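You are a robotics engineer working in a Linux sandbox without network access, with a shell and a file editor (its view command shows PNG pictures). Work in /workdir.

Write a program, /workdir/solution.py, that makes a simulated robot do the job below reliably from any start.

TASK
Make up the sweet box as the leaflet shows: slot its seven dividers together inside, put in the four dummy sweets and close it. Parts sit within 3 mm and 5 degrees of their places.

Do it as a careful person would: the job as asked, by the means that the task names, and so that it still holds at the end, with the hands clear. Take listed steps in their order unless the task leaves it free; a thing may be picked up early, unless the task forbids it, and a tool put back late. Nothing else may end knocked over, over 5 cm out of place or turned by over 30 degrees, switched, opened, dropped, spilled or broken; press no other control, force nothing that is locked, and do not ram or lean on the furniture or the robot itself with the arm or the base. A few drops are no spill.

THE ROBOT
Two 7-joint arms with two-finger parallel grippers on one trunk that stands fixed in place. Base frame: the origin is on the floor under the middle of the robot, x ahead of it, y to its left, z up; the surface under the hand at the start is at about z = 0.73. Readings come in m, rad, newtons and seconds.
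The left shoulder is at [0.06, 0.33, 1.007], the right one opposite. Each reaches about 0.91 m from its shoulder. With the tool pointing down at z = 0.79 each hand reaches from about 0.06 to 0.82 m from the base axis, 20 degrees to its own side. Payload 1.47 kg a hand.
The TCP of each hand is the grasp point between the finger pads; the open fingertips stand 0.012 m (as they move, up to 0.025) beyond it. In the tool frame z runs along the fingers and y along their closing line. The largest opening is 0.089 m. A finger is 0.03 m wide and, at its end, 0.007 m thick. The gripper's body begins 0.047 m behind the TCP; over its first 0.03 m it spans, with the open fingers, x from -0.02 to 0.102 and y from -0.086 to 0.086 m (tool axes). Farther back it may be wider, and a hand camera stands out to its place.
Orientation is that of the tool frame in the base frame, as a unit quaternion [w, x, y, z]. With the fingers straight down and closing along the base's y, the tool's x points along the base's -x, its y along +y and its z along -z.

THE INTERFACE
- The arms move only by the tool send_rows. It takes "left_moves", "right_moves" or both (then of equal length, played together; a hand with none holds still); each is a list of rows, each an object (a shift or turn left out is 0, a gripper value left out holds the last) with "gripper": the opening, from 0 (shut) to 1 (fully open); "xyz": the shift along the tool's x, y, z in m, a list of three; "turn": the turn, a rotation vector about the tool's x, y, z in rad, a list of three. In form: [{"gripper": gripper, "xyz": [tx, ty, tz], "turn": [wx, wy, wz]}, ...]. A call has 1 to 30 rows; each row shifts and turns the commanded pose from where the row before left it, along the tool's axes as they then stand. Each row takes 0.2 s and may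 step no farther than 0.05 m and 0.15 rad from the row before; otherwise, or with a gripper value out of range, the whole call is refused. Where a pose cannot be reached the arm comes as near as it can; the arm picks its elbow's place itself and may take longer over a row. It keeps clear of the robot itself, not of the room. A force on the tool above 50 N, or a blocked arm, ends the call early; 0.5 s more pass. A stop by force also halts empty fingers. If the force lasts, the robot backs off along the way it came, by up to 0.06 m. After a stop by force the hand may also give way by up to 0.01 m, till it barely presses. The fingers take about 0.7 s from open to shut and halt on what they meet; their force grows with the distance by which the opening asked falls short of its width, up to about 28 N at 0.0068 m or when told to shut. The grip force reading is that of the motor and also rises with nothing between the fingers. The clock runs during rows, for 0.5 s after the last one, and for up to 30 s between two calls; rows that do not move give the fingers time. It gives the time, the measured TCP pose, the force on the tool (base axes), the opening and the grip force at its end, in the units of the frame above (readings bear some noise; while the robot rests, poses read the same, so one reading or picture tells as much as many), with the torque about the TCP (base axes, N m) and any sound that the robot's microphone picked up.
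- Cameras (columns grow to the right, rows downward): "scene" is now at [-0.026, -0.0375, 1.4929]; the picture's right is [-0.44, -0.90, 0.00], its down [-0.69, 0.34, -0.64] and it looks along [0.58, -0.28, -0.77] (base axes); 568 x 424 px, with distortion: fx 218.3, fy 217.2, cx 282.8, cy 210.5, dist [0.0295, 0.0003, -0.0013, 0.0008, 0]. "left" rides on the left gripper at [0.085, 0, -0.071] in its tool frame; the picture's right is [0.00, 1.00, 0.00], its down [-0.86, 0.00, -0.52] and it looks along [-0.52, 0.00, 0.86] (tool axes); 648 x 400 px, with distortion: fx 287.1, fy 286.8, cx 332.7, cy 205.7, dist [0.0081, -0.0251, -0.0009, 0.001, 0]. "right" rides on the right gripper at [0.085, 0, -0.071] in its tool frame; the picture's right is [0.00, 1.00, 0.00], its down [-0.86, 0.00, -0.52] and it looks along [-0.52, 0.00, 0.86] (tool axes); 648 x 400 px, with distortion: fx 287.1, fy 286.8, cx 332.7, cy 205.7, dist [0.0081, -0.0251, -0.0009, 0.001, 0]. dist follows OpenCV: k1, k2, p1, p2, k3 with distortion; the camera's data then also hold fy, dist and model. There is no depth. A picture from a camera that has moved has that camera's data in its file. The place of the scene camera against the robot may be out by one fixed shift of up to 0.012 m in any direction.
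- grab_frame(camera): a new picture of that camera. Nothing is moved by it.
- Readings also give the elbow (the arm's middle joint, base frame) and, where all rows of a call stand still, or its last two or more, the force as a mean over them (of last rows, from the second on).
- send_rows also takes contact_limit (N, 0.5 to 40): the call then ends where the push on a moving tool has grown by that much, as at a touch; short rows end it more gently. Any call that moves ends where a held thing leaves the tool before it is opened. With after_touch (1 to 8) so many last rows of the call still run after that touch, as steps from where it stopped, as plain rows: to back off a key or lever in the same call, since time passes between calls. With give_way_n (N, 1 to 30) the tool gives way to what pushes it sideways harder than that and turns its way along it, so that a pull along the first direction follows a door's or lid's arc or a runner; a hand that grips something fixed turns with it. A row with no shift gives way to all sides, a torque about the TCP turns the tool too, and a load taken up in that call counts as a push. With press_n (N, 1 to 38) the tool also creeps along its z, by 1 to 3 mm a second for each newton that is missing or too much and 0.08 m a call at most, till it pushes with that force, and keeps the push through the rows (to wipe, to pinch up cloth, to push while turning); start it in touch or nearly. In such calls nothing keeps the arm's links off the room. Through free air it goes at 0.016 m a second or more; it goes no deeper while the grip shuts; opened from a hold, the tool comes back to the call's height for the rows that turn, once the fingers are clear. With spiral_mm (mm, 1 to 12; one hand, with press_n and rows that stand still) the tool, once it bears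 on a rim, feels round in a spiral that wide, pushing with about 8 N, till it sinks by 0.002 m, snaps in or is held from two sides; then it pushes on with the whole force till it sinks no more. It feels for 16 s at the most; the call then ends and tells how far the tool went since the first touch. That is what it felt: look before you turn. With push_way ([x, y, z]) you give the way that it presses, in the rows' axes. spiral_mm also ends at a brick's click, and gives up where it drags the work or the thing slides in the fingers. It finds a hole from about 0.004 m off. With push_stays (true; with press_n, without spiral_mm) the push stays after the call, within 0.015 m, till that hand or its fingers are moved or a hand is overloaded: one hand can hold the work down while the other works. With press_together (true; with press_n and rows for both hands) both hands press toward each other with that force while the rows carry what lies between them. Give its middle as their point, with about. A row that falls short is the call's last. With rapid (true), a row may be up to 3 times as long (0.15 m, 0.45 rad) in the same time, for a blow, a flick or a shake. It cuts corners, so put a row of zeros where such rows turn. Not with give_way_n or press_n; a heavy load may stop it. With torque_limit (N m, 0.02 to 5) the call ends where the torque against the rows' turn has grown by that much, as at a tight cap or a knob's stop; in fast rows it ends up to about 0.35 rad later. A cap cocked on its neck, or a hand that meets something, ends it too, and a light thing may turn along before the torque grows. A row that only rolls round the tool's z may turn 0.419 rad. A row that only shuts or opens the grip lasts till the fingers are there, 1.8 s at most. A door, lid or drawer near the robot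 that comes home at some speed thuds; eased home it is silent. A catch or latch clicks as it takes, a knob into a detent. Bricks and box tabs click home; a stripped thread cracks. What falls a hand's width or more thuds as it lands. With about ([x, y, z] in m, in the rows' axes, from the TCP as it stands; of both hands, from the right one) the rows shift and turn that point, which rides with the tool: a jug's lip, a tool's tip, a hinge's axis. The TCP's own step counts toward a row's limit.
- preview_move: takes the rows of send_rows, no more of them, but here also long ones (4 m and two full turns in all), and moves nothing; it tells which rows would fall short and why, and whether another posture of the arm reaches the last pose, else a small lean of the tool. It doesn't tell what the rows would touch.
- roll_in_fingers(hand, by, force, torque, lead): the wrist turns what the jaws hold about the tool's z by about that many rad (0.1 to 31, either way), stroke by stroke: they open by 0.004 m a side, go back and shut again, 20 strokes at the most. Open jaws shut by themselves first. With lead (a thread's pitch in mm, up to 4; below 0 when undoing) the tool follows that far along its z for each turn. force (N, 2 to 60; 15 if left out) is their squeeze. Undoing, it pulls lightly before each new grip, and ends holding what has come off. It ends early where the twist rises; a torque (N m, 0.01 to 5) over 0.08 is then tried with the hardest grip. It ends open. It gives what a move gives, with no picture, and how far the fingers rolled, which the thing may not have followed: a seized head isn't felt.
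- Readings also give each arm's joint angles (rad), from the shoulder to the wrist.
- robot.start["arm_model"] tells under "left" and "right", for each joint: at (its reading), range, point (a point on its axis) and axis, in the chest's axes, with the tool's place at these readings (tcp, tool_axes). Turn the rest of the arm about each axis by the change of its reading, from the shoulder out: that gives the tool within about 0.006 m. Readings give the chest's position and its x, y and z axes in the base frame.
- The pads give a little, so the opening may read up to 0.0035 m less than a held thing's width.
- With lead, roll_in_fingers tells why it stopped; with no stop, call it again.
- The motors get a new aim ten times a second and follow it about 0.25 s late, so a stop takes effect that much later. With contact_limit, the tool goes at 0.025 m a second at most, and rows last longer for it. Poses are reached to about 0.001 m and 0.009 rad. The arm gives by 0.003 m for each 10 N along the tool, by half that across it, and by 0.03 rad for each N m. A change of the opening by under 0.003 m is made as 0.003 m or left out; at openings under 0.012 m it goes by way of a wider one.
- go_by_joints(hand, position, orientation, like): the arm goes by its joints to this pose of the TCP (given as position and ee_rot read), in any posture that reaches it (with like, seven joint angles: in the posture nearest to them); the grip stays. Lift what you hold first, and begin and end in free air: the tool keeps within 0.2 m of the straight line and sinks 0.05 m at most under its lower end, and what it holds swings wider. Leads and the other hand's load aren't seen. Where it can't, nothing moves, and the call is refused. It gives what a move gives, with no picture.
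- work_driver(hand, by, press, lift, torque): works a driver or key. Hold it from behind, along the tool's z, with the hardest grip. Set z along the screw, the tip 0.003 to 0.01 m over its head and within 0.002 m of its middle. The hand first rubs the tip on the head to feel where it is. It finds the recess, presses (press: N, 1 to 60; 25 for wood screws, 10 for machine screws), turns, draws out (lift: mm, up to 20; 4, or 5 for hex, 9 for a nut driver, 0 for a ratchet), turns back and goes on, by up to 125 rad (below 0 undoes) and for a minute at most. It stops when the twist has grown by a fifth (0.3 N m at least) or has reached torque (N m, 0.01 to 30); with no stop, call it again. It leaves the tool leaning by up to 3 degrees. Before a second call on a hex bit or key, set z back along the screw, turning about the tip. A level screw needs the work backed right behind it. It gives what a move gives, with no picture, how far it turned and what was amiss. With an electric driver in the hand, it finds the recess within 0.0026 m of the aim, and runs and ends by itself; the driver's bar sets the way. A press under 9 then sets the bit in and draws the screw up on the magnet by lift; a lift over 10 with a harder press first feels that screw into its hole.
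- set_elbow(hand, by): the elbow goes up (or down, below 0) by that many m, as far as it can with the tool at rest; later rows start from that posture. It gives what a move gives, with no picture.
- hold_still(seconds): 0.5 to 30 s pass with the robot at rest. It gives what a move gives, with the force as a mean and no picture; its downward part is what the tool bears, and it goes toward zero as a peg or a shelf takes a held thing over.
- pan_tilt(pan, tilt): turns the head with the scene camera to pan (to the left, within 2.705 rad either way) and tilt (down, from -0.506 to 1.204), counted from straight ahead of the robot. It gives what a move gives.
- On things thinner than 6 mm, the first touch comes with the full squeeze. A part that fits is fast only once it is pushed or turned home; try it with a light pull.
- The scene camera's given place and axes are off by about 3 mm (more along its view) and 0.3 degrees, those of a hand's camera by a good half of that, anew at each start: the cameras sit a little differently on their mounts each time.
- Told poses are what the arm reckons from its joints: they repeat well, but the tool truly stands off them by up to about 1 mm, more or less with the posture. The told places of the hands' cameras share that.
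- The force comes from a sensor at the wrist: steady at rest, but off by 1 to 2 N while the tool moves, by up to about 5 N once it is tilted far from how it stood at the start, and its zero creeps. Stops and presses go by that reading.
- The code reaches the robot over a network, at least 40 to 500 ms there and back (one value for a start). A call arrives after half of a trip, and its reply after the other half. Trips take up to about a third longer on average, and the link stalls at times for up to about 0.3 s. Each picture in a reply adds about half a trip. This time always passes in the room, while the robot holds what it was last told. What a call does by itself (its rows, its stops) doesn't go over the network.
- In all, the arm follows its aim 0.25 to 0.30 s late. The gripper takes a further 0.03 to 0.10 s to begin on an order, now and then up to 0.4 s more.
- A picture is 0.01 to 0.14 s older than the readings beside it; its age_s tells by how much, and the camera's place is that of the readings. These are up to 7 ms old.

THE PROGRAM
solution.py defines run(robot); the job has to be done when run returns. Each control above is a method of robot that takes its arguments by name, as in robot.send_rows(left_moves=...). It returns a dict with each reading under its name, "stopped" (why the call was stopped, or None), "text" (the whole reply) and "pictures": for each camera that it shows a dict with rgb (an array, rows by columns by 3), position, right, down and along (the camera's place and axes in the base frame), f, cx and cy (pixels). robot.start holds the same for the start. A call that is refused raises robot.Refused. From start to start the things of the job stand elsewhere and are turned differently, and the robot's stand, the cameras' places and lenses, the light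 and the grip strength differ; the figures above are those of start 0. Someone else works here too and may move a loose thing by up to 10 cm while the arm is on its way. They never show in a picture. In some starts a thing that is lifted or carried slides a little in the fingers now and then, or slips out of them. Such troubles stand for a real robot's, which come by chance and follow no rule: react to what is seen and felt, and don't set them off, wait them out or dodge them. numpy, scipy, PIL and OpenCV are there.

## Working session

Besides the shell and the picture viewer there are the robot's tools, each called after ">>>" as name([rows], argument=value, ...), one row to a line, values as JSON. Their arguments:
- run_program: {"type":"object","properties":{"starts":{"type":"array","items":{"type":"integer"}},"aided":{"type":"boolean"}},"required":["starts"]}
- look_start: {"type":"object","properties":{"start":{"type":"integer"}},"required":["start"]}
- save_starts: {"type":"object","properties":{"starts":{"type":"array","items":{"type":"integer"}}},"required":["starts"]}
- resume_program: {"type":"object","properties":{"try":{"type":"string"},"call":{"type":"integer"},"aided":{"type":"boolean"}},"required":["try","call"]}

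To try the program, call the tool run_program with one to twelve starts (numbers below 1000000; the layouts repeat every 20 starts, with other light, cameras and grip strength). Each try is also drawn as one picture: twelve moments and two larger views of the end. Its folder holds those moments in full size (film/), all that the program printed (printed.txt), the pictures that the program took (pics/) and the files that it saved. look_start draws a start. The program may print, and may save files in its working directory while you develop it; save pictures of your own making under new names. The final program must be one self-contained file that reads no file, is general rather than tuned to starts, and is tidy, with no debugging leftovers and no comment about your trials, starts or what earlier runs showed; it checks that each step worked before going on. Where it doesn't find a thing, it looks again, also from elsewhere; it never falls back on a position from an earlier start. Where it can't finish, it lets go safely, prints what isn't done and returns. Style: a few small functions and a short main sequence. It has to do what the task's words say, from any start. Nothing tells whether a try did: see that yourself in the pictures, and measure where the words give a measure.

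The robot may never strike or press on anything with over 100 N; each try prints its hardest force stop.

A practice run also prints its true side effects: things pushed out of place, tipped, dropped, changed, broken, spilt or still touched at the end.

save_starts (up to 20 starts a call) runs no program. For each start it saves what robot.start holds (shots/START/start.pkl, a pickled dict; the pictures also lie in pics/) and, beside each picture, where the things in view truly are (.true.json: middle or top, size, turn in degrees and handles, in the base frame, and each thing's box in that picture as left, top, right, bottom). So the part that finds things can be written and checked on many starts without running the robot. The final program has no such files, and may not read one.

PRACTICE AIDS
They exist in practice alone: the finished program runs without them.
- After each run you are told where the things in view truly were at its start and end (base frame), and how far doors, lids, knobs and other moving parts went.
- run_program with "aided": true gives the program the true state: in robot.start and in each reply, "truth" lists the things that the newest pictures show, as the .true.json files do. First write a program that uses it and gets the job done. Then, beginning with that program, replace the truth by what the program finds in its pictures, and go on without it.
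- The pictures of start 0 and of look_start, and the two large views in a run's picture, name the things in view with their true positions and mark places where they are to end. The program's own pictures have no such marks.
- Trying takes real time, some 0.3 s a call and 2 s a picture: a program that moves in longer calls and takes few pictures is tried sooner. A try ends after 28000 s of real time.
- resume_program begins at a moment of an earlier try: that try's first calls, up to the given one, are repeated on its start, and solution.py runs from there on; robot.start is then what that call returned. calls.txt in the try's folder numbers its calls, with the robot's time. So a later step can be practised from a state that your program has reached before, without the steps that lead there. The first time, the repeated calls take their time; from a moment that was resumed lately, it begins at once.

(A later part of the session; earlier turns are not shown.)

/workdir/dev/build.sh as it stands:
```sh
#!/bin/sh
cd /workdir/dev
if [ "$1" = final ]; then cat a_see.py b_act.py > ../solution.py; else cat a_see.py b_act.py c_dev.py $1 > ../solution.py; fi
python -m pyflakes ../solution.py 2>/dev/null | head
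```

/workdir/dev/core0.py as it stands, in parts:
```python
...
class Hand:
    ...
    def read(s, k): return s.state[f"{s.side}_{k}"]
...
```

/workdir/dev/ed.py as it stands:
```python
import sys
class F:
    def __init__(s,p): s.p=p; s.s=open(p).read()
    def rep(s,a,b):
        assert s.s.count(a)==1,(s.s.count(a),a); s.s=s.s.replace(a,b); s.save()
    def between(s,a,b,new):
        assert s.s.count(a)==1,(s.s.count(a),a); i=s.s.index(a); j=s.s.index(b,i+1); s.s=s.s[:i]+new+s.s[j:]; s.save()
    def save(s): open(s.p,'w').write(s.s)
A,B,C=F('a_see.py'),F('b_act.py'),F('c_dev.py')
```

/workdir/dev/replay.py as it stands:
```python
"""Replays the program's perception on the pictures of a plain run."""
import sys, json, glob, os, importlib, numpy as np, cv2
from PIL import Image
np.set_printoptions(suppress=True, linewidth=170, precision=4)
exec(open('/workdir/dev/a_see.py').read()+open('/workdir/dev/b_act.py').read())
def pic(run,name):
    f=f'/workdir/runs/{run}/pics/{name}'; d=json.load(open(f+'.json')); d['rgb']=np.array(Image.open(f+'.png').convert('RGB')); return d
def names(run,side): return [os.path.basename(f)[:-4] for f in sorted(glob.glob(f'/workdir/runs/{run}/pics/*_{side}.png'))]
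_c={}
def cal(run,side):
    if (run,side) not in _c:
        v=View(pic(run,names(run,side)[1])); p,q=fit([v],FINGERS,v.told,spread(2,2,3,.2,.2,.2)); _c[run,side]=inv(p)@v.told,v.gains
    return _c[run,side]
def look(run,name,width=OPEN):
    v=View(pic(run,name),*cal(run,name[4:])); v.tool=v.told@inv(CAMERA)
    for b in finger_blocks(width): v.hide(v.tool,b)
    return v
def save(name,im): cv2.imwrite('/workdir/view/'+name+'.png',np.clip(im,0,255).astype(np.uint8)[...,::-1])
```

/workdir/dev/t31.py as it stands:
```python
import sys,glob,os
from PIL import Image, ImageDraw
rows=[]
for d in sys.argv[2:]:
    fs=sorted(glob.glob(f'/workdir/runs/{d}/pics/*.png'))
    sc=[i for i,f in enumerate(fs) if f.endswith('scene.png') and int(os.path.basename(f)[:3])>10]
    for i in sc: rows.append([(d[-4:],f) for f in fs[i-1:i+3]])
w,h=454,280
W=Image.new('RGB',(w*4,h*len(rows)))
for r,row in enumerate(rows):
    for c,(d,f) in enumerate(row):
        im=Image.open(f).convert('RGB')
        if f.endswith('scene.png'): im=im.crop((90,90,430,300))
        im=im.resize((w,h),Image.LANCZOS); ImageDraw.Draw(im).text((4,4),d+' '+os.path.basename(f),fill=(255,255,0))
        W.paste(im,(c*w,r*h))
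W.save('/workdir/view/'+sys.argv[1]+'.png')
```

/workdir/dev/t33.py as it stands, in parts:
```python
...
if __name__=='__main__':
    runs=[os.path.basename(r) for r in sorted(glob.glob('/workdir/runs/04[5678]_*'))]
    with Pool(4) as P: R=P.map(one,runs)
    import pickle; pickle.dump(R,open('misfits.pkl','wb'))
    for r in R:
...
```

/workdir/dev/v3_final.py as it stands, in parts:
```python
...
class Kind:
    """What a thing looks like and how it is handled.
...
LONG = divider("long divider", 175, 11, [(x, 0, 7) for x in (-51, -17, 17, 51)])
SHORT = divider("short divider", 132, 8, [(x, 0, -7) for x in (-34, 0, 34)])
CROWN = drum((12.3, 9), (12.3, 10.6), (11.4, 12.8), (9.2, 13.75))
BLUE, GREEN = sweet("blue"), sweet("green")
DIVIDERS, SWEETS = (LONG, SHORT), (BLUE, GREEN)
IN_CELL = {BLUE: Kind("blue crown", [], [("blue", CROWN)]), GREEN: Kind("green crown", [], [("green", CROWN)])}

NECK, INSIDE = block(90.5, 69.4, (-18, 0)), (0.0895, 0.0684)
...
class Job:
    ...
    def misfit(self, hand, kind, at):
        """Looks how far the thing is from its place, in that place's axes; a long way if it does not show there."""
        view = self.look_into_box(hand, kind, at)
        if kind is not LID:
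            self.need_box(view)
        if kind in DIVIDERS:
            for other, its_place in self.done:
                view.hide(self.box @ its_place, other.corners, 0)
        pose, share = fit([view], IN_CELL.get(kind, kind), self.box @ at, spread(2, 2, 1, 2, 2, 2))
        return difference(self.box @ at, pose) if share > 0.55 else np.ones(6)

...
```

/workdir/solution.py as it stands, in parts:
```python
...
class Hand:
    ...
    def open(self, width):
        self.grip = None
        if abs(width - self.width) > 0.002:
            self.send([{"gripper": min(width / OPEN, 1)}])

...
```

```bash
cd /workdir/dev; python - <<'E'
from ed import *
A.rep('''IN_CELL = {BLUE: Kind("blue crown", [], [("blue", CROWN)]), GREEN: Kind("green crown", [], [("green", CROWN)])}
''','''# The outlines by which parts in the box are checked; a card seen edge-on from afar looks thicker than it is.
IN_BOX = {LONG: Kind("long edge", [], [("gold", LONG.corners * (1, 1.4, 1))]),
          SHORT: Kind("short edge", [], [("gold", SHORT.corners * (1, 1.4, 1))]),
          BLUE: Kind("blue crown", [], [("blue", CROWN)]), GREEN: Kind("green crown", [], [("green", CROWN)])}
''')
B.rep('IN_CELL.get(kind, kind)','IN_BOX.get(kind, kind)')
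B.rep('if share > 0.55 else np.ones(6)','if share > 0.65 else np.ones(6)')
E
./build.sh final; diff ../solution.py v3_final.py; cp ../solution.py v4_final.py
sed -i 's/IN_CELL/IN_BOX/' t33.py; sed -i "s/glob.glob('\/workdir\/runs\/04\[5678\]_\*')/glob.glob('\/workdir\/runs\/'+sys.argv[1]+'_*')/; s/misfits.pkl/misfits2.pkl/" t33.py; python t33.py '04[68]' | cut -c1-130 | tail -13
```

```text
226,229c226
< # The outlines by which parts in the box are checked; a card seen edge-on from afar looks thicker than it is.
< IN_BOX = {LONG: Kind("long edge", [], [("gold", LONG.corners * (1, 1.4, 1))]),
<           SHORT: Kind("short edge", [], [("gold", SHORT.corners * (1, 1.4, 1))]),
<           BLUE: Kind("blue crown", [], [("blue", CROWN)]), GREEN: Kind("green crown", [], [("green", CROWN)])}
---
> IN_CELL = {BLUE: Kind("blue crown", [], [("blue", CROWN)]), GREEN: Kind("green crown", [], [("green", CROWN)])}
1028,1029c1025,1026
<         pose, share = fit([view], IN_BOX.get(kind, kind), self.box @ at, spread(2, 2, 1, 2, 2, 2))
<         return difference(self.box @ at, pose) if share > 0.65 else np.ones(6)
---
>         pose, share = fit([view], IN_CELL.get(kind, kind), self.box @ at, spread(2, 2, 1, 2, 2, 2))
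>         return difference(self.box @ at, pose) if share > 0.55 else np.ones(6)
046_start1011 L0:0.99 L1:0.99 L2:1.00 L3:0.95 L4:0.95 L5:0.95 L6:0.95 R7:1.00 R8:1.00 R8:0.99 R9:0.92 R10:1.00 R11:0.27 R1:0.37 R1
048_start1012 L0:0.97 L1:0.99 L2:0.96 L3:0.98 L4:0.92 L5:0.93 L6:0.96 L7:0.97 R8:1.00 R9:1.00 R10:0.98 R10:0.94 R11:0.26 R1:0.36 R
048_start1013 L0:1.00 L1:1.00 L2:1.00 L3:0.96 L4:0.93 L5:0.96 L6:0.94 R7:0.97 R8:0.97 R9:0.99 L10:0.98 R11:0.26 R1:0.34 R11:0.96 b
048_start1014 R0:0.99 R1:0.99 R2:0.97 L3:0.00 L3:0.96 L4:0.94 L5:0.93 L6:0.00 R6:0.93 R7:1.00 R8:0.98 R9:0.93 L10:1.00 L10:1.00 L1
048_start1015 L0:0.99 L1:0.97 L2:0.93 L3:0.93 L4:0.93 L5:0.96 L6:0.98 R7:0.97 R8:0.96 R9:0.99 R10:0.92 R11:0.27 R1:0.39 R11:0.96 b
048_start1016 L0:0.99 L1:0.99 L2:1.00 L3:0.96 L4:0.96 L5:0.94 L6:0.96 R7:1.00 R8:0.99 R9:0.99 R10:0.97 R10:0.94 R11:0.26 R1:0.38 R
048_start1017 L0:0.97 L1:0.98 L2:0.99 L3:0.94 L4:0.96 L5:0.98 L6:0.94 R7:0.99 L8:0.99 L8:1.00 R9:0.96 R10:0.98 R11:0.27 R1:0.37 R1
048_start1018 R0:0.98 R1:0.00 R1:0.97 R2:1.00 R3:0.93 R4:0.94 R5:0.93 R6:0.91 R7:0.96 R8:0.98 R9:0.96 R10:1.00 R11:0.27 R1:0.36 R1
048_start1019 L0:0.98 L1:1.00 L2:0.99 L3:0.94 L4:0.91 L5:0.93 L6:0.94 L7:0.97 L7:1.00 L8:1.00 R9:0.92 R10:0.96 R11:0.27 R1:0.37 R1
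048_start1022 L0:0.98 L1:0.97 L2:0.98 L3:0.96 L4:0.00 L4:0.94 L5:0.90 L6:0.92 L6:0.92 L6:0.94 L6:0.94 R7:0.98 R8:0.98 R9:0.99 R10:
048_start1024 L0:0.99 L1:0.94 L2:0.92 L3:0.96 L4:0.96 L5:0.94 L6:0.96 L7:1.00 R8:0.99 L9:0.00 L9:0.98 L10:1.00 L10:1.00 L11:0.26 L
048_start1026 L0:1.00 L1:0.99 L2:1.00 L3:0.94 L4:0.94 L5:0.96 L6:0.97 R7:0.98 R8:0.97 R9:0.92 R10:0.97 R11:0.27 R11:0.29 R1:0.39 R
048_start1028 R0:1.00 R1:0.99 R2:0.53(4,3) R2:1.00 R3:0.96 R4:0.93 L5:0.00 L5:0.89 L6:0.93 R7:1.00 R8:0.94 R9:0.99 R10:0.94 R11:0.
```

>>> run_program(starts=[1022,1030,1031,1032,1033,1034,1035,1036,1037,1038,1039,1040])

```text
start 1022: the program ran to its end; ended at 614 s after 505 calls; force stops 0; side effects: none; picture: runs/049_start1022/film.png
truly, at the start (base frame, m): long divider middle [0.328, 0.08, 0.751], turned -90.0 degrees; long divider middle [0.436, 0.08, 0.751], turned -90.0 degrees; long divider middle [0.508, 0.08, 0.751], turned -90.0 degrees; short divider middle [0.292, 0.08, 0.751], turned -90.0 degrees; short divider middle [0.364, 0.08, 0.751], turned -90.0 degrees; short divider middle [0.4, 0.08, 0.751], turned -90.0 degrees; short divider middle [0.472, 0.08, 0.751], turned -90.0 degrees; green dummy sweet middle [0.535, -0.341, 0.753], turned 69.0 degrees; blue dummy sweet middle [0.506, -0.276, 0.753], turned 46.0 degrees; green dummy sweet middle [0.5, -0.185, 0.753], turned 90.0 degrees; blue dummy sweet middle [0.512, -0.11, 0.753], turned 124.0 degrees; window lid middle [0.373, -0.43, 0.758], turned -177.0 degrees; sweet box middle [0.365, -0.155, 0.755], turned -90.0 degrees; divider board middle [0.4, -0.155, 0.739], turned -90.0 degrees; sweet box leaflet middle [0.692, -0.156, 0.863], turned -97.0 degrees
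truly, at the end (base frame, m): long divider middle [0.365, -0.154, 0.754], turned -90.0 degrees; long divider middle [0.399, -0.154, 0.754], turned -90.0 degrees; long divider middle [0.331, -0.154, 0.754], turned -90.0 degrees; short divider middle [0.365, -0.103, 0.754], turned 0.0 degrees; short divider middle [0.365, -0.205, 0.754], turned 0.0 degrees; short divider middle [0.365, -0.137, 0.754], turned 0.0 degrees; short divider middle [0.365, -0.171, 0.754], turned 0.0 degrees; green dummy sweet middle [0.347, -0.121, 0.756], turned 130.0 degrees; blue dummy sweet middle [0.347, -0.188, 0.756], turned 87.0 degrees; green dummy sweet middle [0.381, -0.188, 0.756], turned 130.0 degrees; blue dummy sweet middle [0.381, -0.12, 0.756], turned 145.0 degrees; window lid middle [0.365, -0.154, 0.773], turned -90.0 degrees; sweet box middle [0.365, -0.154, 0.755], turned -90.0 degrees; divider board middle [0.399, -0.155, 0.739], turned -90.0 degrees

start 1030: the program ran to its end; ended at 795 s after 503 calls; force stops 0; side effects: none; picture: runs/049_start1030/film.png
truly, at the start (base frame, m): long divider middle [0.328, 0.13, 0.751], turned -90.0 degrees; long divider middle [0.436, 0.13, 0.751], turned -90.0 degrees; long divider middle [0.508, 0.13, 0.751], turned -90.0 degrees; short divider middle [0.292, 0.13, 0.751], turned -90.0 degrees; short divider middle [0.364, 0.13, 0.751], turned -90.0 degrees; short divider middle [0.4, 0.13, 0.751], turned -90.0 degrees; short divider middle [0.472, 0.13, 0.751], turned -90.0 degrees; green dummy sweet middle [0.654, 0.126, 0.744], turned -179.0 degrees; blue dummy sweet middle [0.525, -0.218, 0.753], turned 85.0 degrees; green dummy sweet middle [0.525, -0.063, 0.753], turned -112.0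 degrees; blue dummy sweet middle [0.538, -0.01, 0.753], turned 116.0 degrees; window lid middle [0.326, -0.379, 0.758], turned 79.0 degrees; sweet box middle [0.365, -0.105, 0.755], turned -90.0 degrees; divider board middle [0.4, -0.105, 0.739], turned -90.0 degrees; sweet box leaflet middle [0.7, -0.168, 0.863], turned -99.0 degrees
truly, at the end (base frame, m): long divider middle [0.331, -0.105, 0.754], turned -90.0 degrees; long divider middle [0.365, -0.105, 0.754], turned -90.0 degrees; long divider middle [0.399, -0.105, 0.754], turned -90.0 degrees; short divider middle [0.365, -0.055, 0.754], turned -180.0 degrees; short divider middle [0.365, -0.157, 0.754], turned -180.0 degrees; short divider middle [0.365, -0.089, 0.754], turned -180.0 degrees; short divider middle [0.365, -0.123, 0.754], turned -180.0 degrees; green dummy sweet middle [0.347, -0.072, 0.756], turned -65.0 degrees; blue dummy sweet middle [0.381, -0.072, 0.756], turned 118.0 degrees; green dummy sweet middle [0.381, -0.139, 0.756], turned -98.0 degrees; blue dummy sweet middle [0.348, -0.139, 0.756], turned 133.0 degrees; window lid middle [0.364, -0.106, 0.773], turned 90.0 degrees; sweet box middle [0.365, -0.106, 0.755], turned -90.0 degrees; divider board middle [0.4, -0.105, 0.739], turned -90.0 degrees

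start 1031: the program ran to its end; ended at 598 s after 443 calls; force stops 0; side effects: none; picture: runs/049_start1031/film.png
truly, at the start (base frame, m): long divider middle [0.378, 0.18, 0.751], turned -90.0 degrees; long divider middle [0.486, 0.18, 0.751], turned -90.0 degrees; long divider middle [0.558, 0.18, 0.751], turned -90.0 degrees; short divider middle [0.342, 0.18, 0.751], turned -90.0 degrees; short divider middle [0.414, 0.18, 0.751], turned -90.0 degrees; short divider middle [0.45, 0.18, 0.751], turned -90.0 degrees; short divider middle [0.522, 0.18, 0.751], turned -90.0 degrees; green dummy sweet middle [0.588, -0.173, 0.753], turned -24.0 degrees; blue dummy sweet middle [0.55, -0.098, 0.753], turned 62.0 degrees; green dummy sweet middle [0.536, -0.233, 0.753], turned -136.0 degrees; blue dummy sweet middle [0.533, -0.014, 0.753], turned 71.0 degrees; window lid middle [0.419, -0.38, 0.758], turned 149.0 degrees; sweet box middle [0.415, -0.055, 0.755], turned -90.0 degrees; divider board middle [0.45, -0.055, 0.739], turned -90.0 degrees; sweet box leaflet middle [0.76, -0.098, 0.863], turned -95.0 degrees
truly, at the end (base frame, m): long divider middle [0.381, -0.058, 0.754], turned -90.0 degrees; long divider middle [0.415, -0.057, 0.754], turned -90.0 degrees; long divider middle [0.449, -0.057, 0.754], turned -90.0 degrees; short divider middle [0.415, -0.007, 0.754], turned -180.0 degrees; short divider middle [0.415, -0.108, 0.754], turned -180.0 degrees; short divider middle [0.414, -0.04, 0.754], turned -180.0 degrees; short divider middle [0.415, -0.074, 0.754], turned -180.0 degrees; green dummy sweet middle [0.431, -0.09, 0.756], turned 9.0 degrees; blue dummy sweet middle [0.397, -0.09, 0.756], turned 82.0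 degrees; green dummy sweet middle [0.396, -0.022, 0.756], turned -91.0 degrees; blue dummy sweet middle [0.431, -0.022, 0.756], turned 99.0 degrees; window lid middle [0.415, -0.057, 0.773], turned 90.0 degrees

start 1032: the program ran to its end; ended at 656 s after 457 calls; force stops 0; side effects: none; picture: runs/049_start1032/film.png
truly, at the start (base frame, m): long divider middle [0.328, 0.13, 0.751], turned -90.0 degrees; long divider middle [0.436, 0.13, 0.751], turned -90.0 degrees; long divider middle [0.508, 0.13, 0.751], turned -90.0 degrees; short divider middle [0.292, 0.13, 0.751], turned -90.0 degrees; short divider middle [0.364, 0.13, 0.751], turned -90.0 degrees; short divider middle [0.4, 0.13, 0.751], turned -90.0 degrees; short divider middle [0.472, 0.13, 0.751], turned -90.0 degrees; green dummy sweet middle [0.621, 0.133, 0.744], turned -139.0 degrees; blue dummy sweet middle [0.5, -0.017, 0.753], turned 128.0 degrees; green dummy sweet middle [0.486, -0.077, 0.753], turned -45.0 degrees; blue dummy sweet middle [0.498, -0.29, 0.753], turned 26.0 degrees; window lid middle [0.325, -0.343, 0.758], turned -18.0 degrees; sweet box middle [0.365, -0.105, 0.755], turned -90.0 degrees; divider board middle [0.4, -0.105, 0.739], turned -90.0 degrees; sweet box leaflet middle [0.687, -0.142, 0.863], turned -86.0 degrees
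truly, at the end (base frame, m): long divider middle [0.331, -0.102, 0.754], turned -91.0 degrees; long divider middle [0.365, -0.102, 0.754], turned -91.0 degrees; long divider middle [0.399, -0.103, 0.754], turned -90.0 degrees; short divider middle [0.365, -0.052, 0.754], turned 179.0 degrees; short divider middle [0.365, -0.154, 0.754], turned 179.0 degrees; short divider middle [0.365, -0.086, 0.754], turned 179.0 degrees; short divider middle [0.365, -0.12, 0.754], turned 179.0 degrees; green dummy sweet middle [0.348, -0.069, 0.756], turned -136.0 degrees; blue dummy sweet middle [0.382, -0.068, 0.756], turned 136.0 degrees; green dummy sweet middle [0.381, -0.138, 0.756], turned -18.0 degrees; blue dummy sweet middle [0.347, -0.136, 0.756], turned 80.0 degrees; window lid middle [0.365, -0.103, 0.773], turned -90.0 degrees; sweet box middle [0.365, -0.103, 0.755], turned -91.0 degrees; divider board middle [0.4, -0.105, 0.739], turned -90.0 degrees

start 1033: the program ran to its end; ended at 587 s after 483 calls; force stops 0; side effects: none; picture: runs/049_start1033/film.png
truly, at the start (base frame, m): long divider middle [0.428, 0.13, 0.751], turned -90.0 degrees; long divider middle [0.536, 0.13, 0.751], turned -90.0 degrees; long divider middle [0.608, 0.13, 0.751], turned -90.0 degrees; short divider middle [0.392, 0.13, 0.751], turned -90.0 degrees; short divider middle [0.464, 0.13, 0.751], turned -90.0 degrees; short divider middle [0.5, 0.13, 0.751], turned -90.0 degrees; short divider middle [0.572, 0.13, 0.751], turned -90.0 degrees; green dummy sweet middle [0.669, 0.122, 0.744], turned 98.0 degrees; blue dummy sweet middle [0.607, -0.176, 0.753], turned 3.0 degrees; green dummy sweet middle [0.633, -0.221, 0.753], turned 117.0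 degrees; blue dummy sweet middle [0.602, -0.122, 0.753], turned -15.0 degrees; window lid middle [0.501, -0.362, 0.758], turned 149.0 degrees; sweet box middle [0.465, -0.105, 0.755], turned -90.0 degrees; divider board middle [0.5, -0.105, 0.739], turned -90.0 degrees; sweet box leaflet middle [0.802, -0.162, 0.863], turned -83.0 degrees
truly, at the end (base frame, m): long divider middle [0.43, -0.106, 0.754], turned -89.0 degrees; long divider middle [0.464, -0.106, 0.754], turned -89.0 degrees; long divider middle [0.498, -0.106, 0.754], turned -89.0 degrees; short divider middle [0.463, -0.055, 0.754], turned -179.0 degrees; short divider middle [0.465, -0.157, 0.754], turned -179.0 degrees; short divider middle [0.464, -0.089, 0.754], turned -179.0 degrees; short divider middle [0.464, -0.123, 0.754], turned -179.0 degrees; green dummy sweet middle [0.446, -0.072, 0.756], turned 64.0 degrees; blue dummy sweet middle [0.479, -0.071, 0.756], turned 46.0 degrees; green dummy sweet middle [0.481, -0.139, 0.756], turned 164.0 degrees; blue dummy sweet middle [0.447, -0.14, 0.756], turned 27.0 degrees; window lid middle [0.463, -0.106, 0.773], turned 91.0 degrees; sweet box middle [0.463, -0.106, 0.755], turned -89.0 degrees

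start 1034: the program ran to its end; ended at 811 s after 559 calls; force stops 0; side effects: none; picture: runs/049_start1034/film.png
truly, at the start (base frame, m): long divider middle [0.378, 0.03, 0.751], turned -90.0 degrees; long divider middle [0.486, 0.03, 0.751], turned -90.0 degrees; long divider middle [0.558, 0.03, 0.751], turned -90.0 degrees; short divider middle [0.342, 0.03, 0.751], turned -90.0 degrees; short divider middle [0.414, 0.03, 0.751], turned -90.0 degrees; short divider middle [0.45, 0.03, 0.751], turned -90.0 degrees; short divider middle [0.522, 0.03, 0.751], turned -90.0 degrees; green dummy sweet middle [0.626, 0.093, 0.744], turned -103.0 degrees; blue dummy sweet middle [0.583, -0.243, 0.753], turned -121.0 degrees; green dummy sweet middle [0.577, -0.379, 0.753], turned -178.0 degrees; blue dummy sweet middle [0.55, -0.175, 0.753], turned 90.0 degrees; window lid middle [0.391, -0.516, 0.758], turned 103.0 degrees; sweet box middle [0.415, -0.205, 0.755], turned -90.0 degrees; divider board middle [0.45, -0.205, 0.739], turned -90.0 degrees; sweet box leaflet middle [0.758, -0.242, 0.863], turned -84.0 degrees
truly, at the end (base frame, m): long divider middle [0.38, -0.206, 0.754], turned -91.0 degrees; long divider middle [0.414, -0.206, 0.754], turned -91.0 degrees; long divider middle [0.448, -0.207, 0.754], turned -91.0 degrees; short divider middle [0.415, -0.156, 0.754], turned 179.0 degrees; short divider middle [0.414, -0.258, 0.754], turned 179.0 degrees; short divider middle [0.414, -0.19, 0.754], turned 179.0 degrees; short divider middle [0.414, -0.224, 0.754], turned 0.0 degrees; green dummy sweet middle [0.398, -0.174, 0.756], turned -138.0 degrees; blue dummy sweet middle [0.431, -0.173, 0.756], turned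 -65.0 degrees; green dummy sweet middle [0.43, -0.24, 0.756], turned -125.0 degrees; blue dummy sweet middle [0.396, -0.241, 0.756], turned 117.0 degrees; window lid middle [0.414, -0.206, 0.773], turned 89.0 degrees; sweet box middle [0.414, -0.207, 0.755], turned -91.0 degrees; divider board middle [0.449, -0.205, 0.739], turned -90.0 degrees

start 1035: the program ran to its end; ended at 645 s after 493 calls; force stops 0; side effects: none; picture: runs/049_start1035/film.png
truly, at the start (base frame, m): long divider middle [0.428, 0.23, 0.751], turned -90.0 degrees; long divider middle [0.536, 0.23, 0.751], turned -90.0 degrees; long divider middle [0.608, 0.23, 0.751], turned -90.0 degrees; short divider middle [0.392, 0.23, 0.751], turned -90.0 degrees; short divider middle [0.464, 0.23, 0.751], turned -90.0 degrees; short divider middle [0.5, 0.23, 0.751], turned -90.0 degrees; short divider middle [0.572, 0.23, 0.751], turned -90.0 degrees; green dummy sweet middle [0.597, 0.048, 0.753], turned -152.0 degrees; blue dummy sweet middle [0.636, -0.106, 0.753], turned -149.0 degrees; green dummy sweet middle [0.631, -0.193, 0.753], turned 58.0 degrees; blue dummy sweet middle [0.636, -0.002, 0.753], turned -30.0 degrees; window lid middle [0.416, -0.223, 0.758], turned -177.0 degrees; sweet box middle [0.465, -0.005, 0.755], turned -90.0 degrees; divider board middle [0.5, -0.005, 0.739], turned -90.0 degrees; sweet box leaflet middle [0.803, -0.038, 0.863], turned -85.0 degrees
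truly, at the end (base frame, m): long divider middle [0.43, -0.006, 0.754], turned -90.0 degrees; long divider middle [0.464, -0.006, 0.754], turned -90.0 degrees; long divider middle [0.498, -0.006, 0.754], turned -90.0 degrees; short divider middle [0.464, 0.045, 0.754], turned -180.0 degrees; short divider middle [0.464, -0.057, 0.754], turned -180.0 degrees; short divider middle [0.464, 0.011, 0.754], turned -180.0 degrees; short divider middle [0.464, -0.023, 0.754], turned -180.0 degrees; green dummy sweet middle [0.447, 0.027, 0.756], turned -137.0 degrees; blue dummy sweet middle [0.446, -0.041, 0.756], turned -117.0 degrees; green dummy sweet middle [0.48, -0.039, 0.756], turned 99.0 degrees; blue dummy sweet middle [0.481, 0.027, 0.756], turned -8.0 degrees; window lid middle [0.464, -0.006, 0.773], turned 90.0 degrees

start 1036: the program ran to its end; ended at 644 s after 438 calls; force stops 0; side effects: none; picture: runs/049_start1036/film.png
truly, at the start (base frame, m): long divider middle [0.328, 0.08, 0.751], turned -90.0 degrees; long divider middle [0.436, 0.08, 0.751], turned -90.0 degrees; long divider middle [0.508, 0.08, 0.751], turned -90.0 degrees; short divider middle [0.292, 0.08, 0.751], turned -90.0 degrees; short divider middle [0.364, 0.08, 0.751], turned -90.0 degrees; short divider middle [0.4, 0.08, 0.751], turned -90.0 degrees; short divider middle [0.472, 0.08, 0.751], turned -90.0 degrees; green dummy sweet middle [0.662, 0.085, 0.744], turned 101.0 degrees; blue dummy sweet middle [0.528, -0.301, 0.753], turned 140.0 degrees; green dummy sweet middle [0.5, -0.185, 0.753], turned 90.0 degrees; blue dummy sweet middle [0.518, -0.116, 0.753], turned 72.0 degrees; window lid middle [0.382, -0.432, 0.758], turned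 76.0 degrees; sweet box leaflet middle [0.677, -0.198, 0.863], turned -92.0 degrees; divider board middle [0.4, -0.155, 0.739], turned -90.0 degrees; sweet box middle [0.365, -0.155, 0.755], turned -90.0 degrees
truly, at the end (base frame, m): long divider middle [0.329, -0.154, 0.754], turned -90.0 degrees; long divider middle [0.363, -0.154, 0.754], turned -90.0 degrees; long divider middle [0.397, -0.154, 0.754], turned -90.0 degrees; short divider middle [0.363, -0.104, 0.754], turned -180.0 degrees; short divider middle [0.364, -0.206, 0.754], turned 180.0 degrees; short divider middle [0.363, -0.137, 0.754], turned -180.0 degrees; short divider middle [0.363, -0.172, 0.754], turned -180.0 degrees; green dummy sweet middle [0.345, -0.122, 0.756], turned 113.0 degrees; blue dummy sweet middle [0.38, -0.12, 0.756], turned -172.0 degrees; green dummy sweet middle [0.38, -0.19, 0.756], turned 118.0 degrees; blue dummy sweet middle [0.345, -0.188, 0.756], turned 100.0 degrees; window lid middle [0.363, -0.155, 0.773], turned 90.0 degrees; sweet box middle [0.363, -0.155, 0.755], turned -90.0 degrees; divider board middle [0.399, -0.155, 0.739], turned -90.0 degrees

start 1037: the program ran to its end; ended at 684 s after 475 calls; force stops 0; side effects: none; picture: runs/049_start1037/film.png
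truly, at the start (base frame, m): long divider middle [0.428, 0.08, 0.751], turned -90.0 degrees; long divider middle [0.536, 0.08, 0.751], turned -90.0 degrees; long divider middle [0.608, 0.08, 0.751], turned -90.0 degrees; short divider middle [0.392, 0.08, 0.751], turned -90.0 degrees; short divider middle [0.464, 0.08, 0.751], turned -90.0 degrees; short divider middle [0.5, 0.08, 0.751], turned -90.0 degrees; short divider middle [0.572, 0.08, 0.751], turned -90.0 degrees; green dummy sweet middle [0.634, -0.13, 0.753], turned 64.0 degrees; blue dummy sweet middle [0.593, -0.397, 0.753], turned 52.0 degrees; green dummy sweet middle [0.627, -0.259, 0.753], turned 57.0 degrees; blue dummy sweet middle [0.672, 0.123, 0.744], turned -56.0 degrees; window lid middle [0.434, -0.443, 0.758], turned 150.0 degrees; sweet box middle [0.465, -0.155, 0.755], turned -90.0 degrees; divider board middle [0.5, -0.155, 0.739], turned -90.0 degrees; sweet box leaflet middle [0.812, -0.169, 0.863], turned -76.0 degrees
truly, at the end (base frame, m): long divider middle [0.432, -0.156, 0.754], turned -90.0 degrees; long divider middle [0.466, -0.156, 0.754], turned -90.0 degrees; long divider middle [0.5, -0.156, 0.754], turned -89.0 degrees; short divider middle [0.466, -0.105, 0.754], turned -180.0 degrees; short divider middle [0.467, -0.207, 0.754], turned -180.0 degrees; short divider middle [0.466, -0.139, 0.754], turned -180.0 degrees; short divider middle [0.466, -0.173, 0.754], turned -180.0 degrees; green dummy sweet middle [0.449, -0.121, 0.756], turned 99.0 degrees; blue dummy sweet middle [0.449, -0.19, 0.756], turned 115.0 degrees; green dummy sweet middle [0.483, -0.188, 0.756], turned 100.0 degrees; blue dummy sweet middle [0.482, -0.121, 0.756], turned -97.0 degrees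; window lid middle [0.466, -0.156, 0.773], turned 90.0 degrees; sweet box middle [0.466, -0.155, 0.755], turned -90.0 degrees; divider board middle [0.5, -0.155, 0.739], turned -90.0 degrees

start 1038: the program ran to its end; ended at 580 s after 474 calls; force stops 0; side effects: none; picture: runs/049_start1038/film.png
truly, at the start (base frame, m): long divider middle [0.378, 0.03, 0.751], turned -90.0 degrees; long divider middle [0.486, 0.03, 0.751], turned -90.0 degrees; long divider middle [0.558, 0.03, 0.751], turned -90.0 degrees; short divider middle [0.342, 0.03, 0.751], turned -90.0 degrees; short divider middle [0.414, 0.03, 0.751], turned -90.0 degrees; short divider middle [0.45, 0.03, 0.751], turned -90.0 degrees; short divider middle [0.522, 0.03, 0.751], turned -90.0 degrees; green dummy sweet middle [0.574, -0.093, 0.753], turned 125.0 degrees; blue dummy sweet middle [0.552, -0.396, 0.753], turned -172.0 degrees; green dummy sweet middle [0.577, -0.243, 0.753], turned -121.0 degrees; blue dummy sweet middle [0.567, -0.322, 0.753], turned 129.0 degrees; window lid middle [0.428, -0.497, 0.758], turned 93.0 degrees; sweet box middle [0.415, -0.205, 0.755], turned -90.0 degrees; divider board middle [0.45, -0.205, 0.739], turned -90.0 degrees
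truly, at the end (base frame, m): long divider middle [0.38, -0.204, 0.754], turned -89.0 degrees; long divider middle [0.414, -0.203, 0.754], turned -89.0 degrees; long divider middle [0.448, -0.203, 0.754], turned -89.0 degrees; short divider middle [0.415, -0.255, 0.754], turned 1.0 degrees; short divider middle [0.414, -0.153, 0.754], turned 1.0 degrees; short divider middle [0.414, -0.187, 0.754], turned 1.0 degrees; short divider middle [0.415, -0.221, 0.754], turned 1.0 degrees; green dummy sweet middle [0.395, -0.171, 0.756], turned 151.0 degrees; blue dummy sweet middle [0.397, -0.238, 0.756], turned -114.0 degrees; green dummy sweet middle [0.43, -0.238, 0.756], turned -80.0 degrees; blue dummy sweet middle [0.43, -0.169, 0.756], turned 176.0 degrees; window lid middle [0.413, -0.204, 0.773], turned 91.0 degrees; sweet box middle [0.414, -0.204, 0.755], turned -89.0 degrees; divider board middle [0.449, -0.205, 0.739], turned -90.0 degrees

start 1039: the program ran to its end; ended at 663 s after 520 calls; force stops 0; side effects: none; picture: runs/049_start1039/film.png
truly, at the start (base frame, m): long divider middle [0.328, 0.18, 0.751], turned -90.0 degrees; long divider middle [0.436, 0.18, 0.751], turned -90.0 degrees; long divider middle [0.508, 0.18, 0.751], turned -90.0 degrees; short divider middle [0.292, 0.18, 0.751], turned -90.0 degrees; short divider middle [0.364, 0.18, 0.751], turned -90.0 degrees; short divider middle [0.4, 0.18, 0.751], turned -90.0 degrees; short divider middle [0.472, 0.18, 0.751], turned -90.0 degrees; green dummy sweet middle [0.603, 0.26, 0.744], turned -63.0 degrees; blue dummy sweet middle [0.537, -0.019, 0.753], turned 90.0 degrees; green dummy sweet middle [0.527, -0.214, 0.753], turned -21.0 degrees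; blue dummy sweet middle [0.485, -0.044, 0.753], turned 23.0 degrees; window lid middle [0.362, -0.357, 0.758], turned -26.0 degrees; sweet box middle [0.365, -0.055, 0.755], turned -90.0 degrees; divider board middle [0.4, -0.055, 0.739], turned -90.0 degrees; sweet box leaflet middle [0.709, -0.018, 0.863], turned -100.0 degrees
truly, at the end (base frame, m): long divider middle [0.329, -0.055, 0.754], turned -89.0 degrees; long divider middle [0.363, -0.054, 0.754], turned -89.0 degrees; long divider middle [0.397, -0.054, 0.754], turned -89.0 degrees; short divider middle [0.363, -0.004, 0.754], turned -179.0 degrees; short divider middle [0.364, -0.106, 0.754], turned -179.0 degrees; short divider middle [0.363, -0.038, 0.754], turned -179.0 degrees; short divider middle [0.364, -0.072, 0.754], turned -179.0 degrees; green dummy sweet middle [0.345, -0.021, 0.756], turned 136.0 degrees; blue dummy sweet middle [0.346, -0.089, 0.756], turned 74.0 degrees; green dummy sweet middle [0.381, -0.088, 0.756], turned 18.0 degrees; blue dummy sweet middle [0.379, -0.022, 0.756], turned -10.0 degrees; window lid middle [0.363, -0.055, 0.773], turned -89.0 degrees

start 1040: the program ran to its end; ended at 645 s after 508 calls; force stops 0; side effects: none; picture: runs/049_start1040/film.png
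truly, at the start (base frame, m): long divider middle [0.378, 0.03, 0.751], turned -90.0 degrees; long divider middle [0.486, 0.03, 0.751], turned -90.0 degrees; long divider middle [0.558, 0.03, 0.751], turned -90.0 degrees; short divider middle [0.342, 0.03, 0.751], turned -90.0 degrees; short divider middle [0.414, 0.03, 0.751], turned -90.0 degrees; short divider middle [0.45, 0.03, 0.751], turned -90.0 degrees; short divider middle [0.522, 0.03, 0.751], turned -90.0 degrees; green dummy sweet middle [0.622, 0.105, 0.744], turned -23.0 degrees; blue dummy sweet middle [0.545, -0.385, 0.753], turned 116.0 degrees; green dummy sweet middle [0.533, -0.21, 0.753], turned -133.0 degrees; blue dummy sweet middle [0.558, -0.296, 0.753], turned 71.0 degrees; window lid middle [0.39, -0.497, 0.758], turned -59.0 degrees; sweet box leaflet middle [0.732, -0.217, 0.863], turned -84.0 degrees; divider board middle [0.45, -0.205, 0.739], turned -90.0 degrees; sweet box middle [0.415, -0.205, 0.755], turned -90.0 degrees
truly, at the end (base frame, m): long divider middle [0.379, -0.205, 0.754], turned -90.0 degrees; long divider middle [0.413, -0.205, 0.754], turned -90.0 degrees; long divider middle [0.447, -0.205, 0.754], turned -90.0 degrees; short divider middle [0.413, -0.154, 0.754], turned 0.0 degrees; short divider middle [0.413, -0.255, 0.754], turned 0.0 degrees; short divider middle [0.413, -0.188, 0.754], turned 0.0 degrees; short divider middle [0.413, -0.221, 0.754], turned 0.0 degrees; green dummy sweet middle [0.395, -0.171, 0.756], turned -55.0 degrees; blue dummy sweet middle [0.396, -0.238, 0.756], turned 169.0 degrees; green dummy sweet middle [0.429, -0.238, 0.756], turned -97.0 degrees; blue dummy sweet middle [0.43, -0.171, 0.756], turned 118.0 degrees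; window lid middle [0.413, -0.204, 0.773], turned -90.0 degrees; sweet box middle [0.413, -0.204, 0.755], turned -90.0 degrees; divider board middle [0.449, -0.205, 0.739], turned -90.0 degrees
```

```bash
cd /workdir
python - <<'E'
s=open('/workdir/dev/t30.py').read()
new='''D={
1022:((365,-154,-90),[(365,-154),(399,-154),(331,-154)],[(365,-103),(365,-205),(365,-137),(365,-171)],[(347,-121),(381,-188)],[(347,-188),(381,-120)],(365,-154)),
1030:((365,-106,-90),[(331,-105),(365,-105),(399,-105)],[(365,-55),(365,-157),(365,-89),(365,-123)],[(347,-72),(381,-139)],[(381,-72),(348,-139)],(364,-106)),
1031:((415,-57,-90),[(381,-58),(415,-57),(449,-57)],[(415,-7),(415,-108),(414,-40),(415,-74)],[(431,-90),(396,-22)],[(397,-90),(431,-22)],(415,-57)),
1032:((365,-103,-91),[(331,-102),(365,-102),(399,-103)],[(365,-52),(365,-154),(365,-86),(365,-120)],[(348,-69),(381,-138)],[(382,-68),(347,-136)],(365,-103)),
1033:((463,-106,-89),[(430,-106),(464,-106),(498,-106)],[(463,-55),(465,-157),(464,-89),(464,-123)],[(446,-72),(481,-139)],[(479,-71),(447,-140)],(463,-106)),
1034:((414,-207,-91),[(380,-206),(414,-206),(448,-207)],[(415,-156),(414,-258),(414,-190),(414,-224)],[(398,-174),(430,-240)],[(431,-173),(396,-241)],(414,-206)),
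1035:((464,-6,-90),[(430,-6),(464,-6),(498,-6)],[(464,45),(464,-57),(464,11),(464,-23)],[(447,27),(480,-39)],[(446,-41),(481,27)],(464,-6)),
1036:((363,-155,-90),[(329,-154),(363,-154),(397,-154)],[(363,-104),(364,-206),(363,-137),(363,-172)],[(345,-122),(380,-190)],[(380,-120),(345,-188)],(363,-155)),
1037:((466,-155,-90),[(432,-156),(466,-156),(500,-156)],[(466,-105),(467,-207),(466,-139),(466,-173)],[(449,-121),(483,-188)],[(449,-190),(482,-121)],(466,-156)),
1038:((414,-204,-89),[(380,-204),(414,-203),(448,-203)],[(415,-255),(414,-153),(414,-187),(415,-221)],[(395,-171),(430,-238)],[(397,-238),(430,-169)],(413,-204)),
1039:((363,-55,-89),[(329,-55),(363,-54),(397,-54)],[(363,-4),(364,-106),(363,-38),(364,-72)],[(345,-21),(381,-88)],[(346,-89),(379,-22)],(363,-55)),
1040:((413,-204,-90),[(379,-205),(413,-205),(447,-205)],[(413,-154),(413,-255),(413,-188),(413,-221)],[(395,-171),(429,-238)],[(396,-238),(430,-171)],(413,-204)),
}
'''
exec(s[:s.index('D={')]+new+s[s.index('W=[['):])
E
for d in runs/049_*; do echo $d $(ls $d/pics | grep 'scene.png' | tr '\n' ' ') "printed:" $(wc -c < $d/printed.txt); done; cmp runs/049_start1040/solution.py solution.py && echo same-file; cd dev; python t33.py 049 | sed 's/ R11:0.2.*//'
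```

```text
1022 [0.  0.  1.4 1.  0. ]
1030 [1.  0.  1.4 1.  1. ]
1031 [1.  1.  2.2 1.4 0. ]
1032 [1.  0.9 0.8 1.4 0. ]
1033 [1.2 1.3 0.8 0.8 0. ]
1034 [1.  0.9 1.4 0.7 1. ]
1035 [0.  0.  1.4 1.4 0. ]
1036 [1.  1.  1.4 1.4 0. ]
1037 [1.  1.4 1.  1.  1. ]
1038 [1.  0.9 1.6 0.8 1. ]
1039 [1.  0.9 0.8 1.4 0. ]
1040 [1.  1.  1.4 1.  0. ]
runs/049_start1022 000_scene.png 003_scene.png 059_scene.png printed: 0
runs/049_start1030 000_scene.png 003_scene.png 442_scene.png printed: 0
runs/049_start1031 000_scene.png 003_scene.png printed: 0
runs/049_start1032 000_scene.png 004_scene.png printed: 0
runs/049_start1033 000_scene.png 003_scene.png printed: 0
runs/049_start1034 000_scene.png 003_scene.png 169_scene.png printed: 0
runs/049_start1035 000_scene.png 003_scene.png 144_scene.png printed: 0
runs/049_start1036 000_scene.png 003_scene.png printed: 0
runs/049_start1037 000_scene.png 004_scene.png printed: 0
runs/049_start1038 000_scene.png 003_scene.png 244_scene.png printed: 0
runs/049_start1039 000_scene.png 003_scene.png 378_scene.png printed: 0
runs/049_start1040 000_scene.png 004_scene.png 386_scene.png printed: 0
same-file
049_start1022 R0:0.00 R0:1.00 R1:0.99 R2:0.99 R3:0.94 R4:0.96 R5:0.94 R6:0.93 R7:0.98 R8:0.98 R9:0.98 R10:1.00
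049_start1030 L0:1.00 L1:1.00 L2:1.00 L3:0.93 L4:0.94 L5:0.94 L6:0.94 R7:0.96 R8:1.00 R9:1.00 L10:0.00 R10:0.98
049_start1031 L0:0.99 L1:1.00 L2:0.99 L3:0.93 L4:0.93 L5:0.98 L6:0.94 R7:0.98 R8:1.00 R9:0.94 R10:1.00
049_start1032 L0:0.99 L1:0.99 L2:1.00 L3:0.91 L4:0.93 L5:0.93 L6:0.92 R7:0.98 R8:0.96 R9:0.99 R10:0.90(3,1) R10:0.93
049_start1033 L0:0.96 L1:0.96 L2:0.94 L3:0.93 L4:0.95 L5:0.93 L6:0.93 R7:0.96 R8:0.99 R9:0.97 R9:0.98 L10:0.97
049_start1034 R0:1.00 R1:1.00 R2:1.00 L3:0.00 L3:0.93 L4:0.95 L5:0.95 L6:0.95 R7:0.98 R8:0.98 R8:0.98 R9:0.93 L10:1.00
049_start1035 L0:0.94 L1:0.91 R2:0.00 L2:0.91 L3:0.96 L4:0.96 L5:0.96 L6:0.93 R7:1.00 R8:1.00 R9:0.93 R9:0.98 R10:0.97
049_start1036 L0:1.00 L1:0.99 L2:1.00 L3:0.93 L4:0.94 L5:0.91 L6:0.90 R7:0.98 R8:0.99 R9:0.97 R10:0.93
049_start1037 L0:0.99 L1:1.00 L2:0.99 L3:0.96 L4:0.94 L5:0.93 L6:0.95 R7:0.99 L8:1.00 R9:0.99 R9:1.00 R10:0.99
049_start1038 R0:0.99 R1:1.00 R2:1.00 R3:0.94 R4:0.93 R5:0.00 R5:0.94 R6:0.93 R7:0.98 R8:0.98 R8:1.00 R9:0.97 R10:0.94
049_start1039 L0:1.00 L1:1.00 L2:0.98 L3:0.94 L4:0.96 L5:0.94 L6:0.98 L7:1.00 L8:0.00 L8:1.00 R9:0.92 R10:0.97(3,1) R10:0.96
049_start1040 R0:1.00 R1:1.00 R2:0.99 R3:0.93 R4:0.96 R5:0.98 R6:0.95 L7:0.00 R7:0.98 R8:0.96 R9:1.00 L10:1.00
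```

```bash
cd /workdir; python dev/t31.py ra 049_start1022 049_start1030 049_start1034 049_start1035 049_start1038 049_start1039 049_start1040
```

```text
(no output)
```

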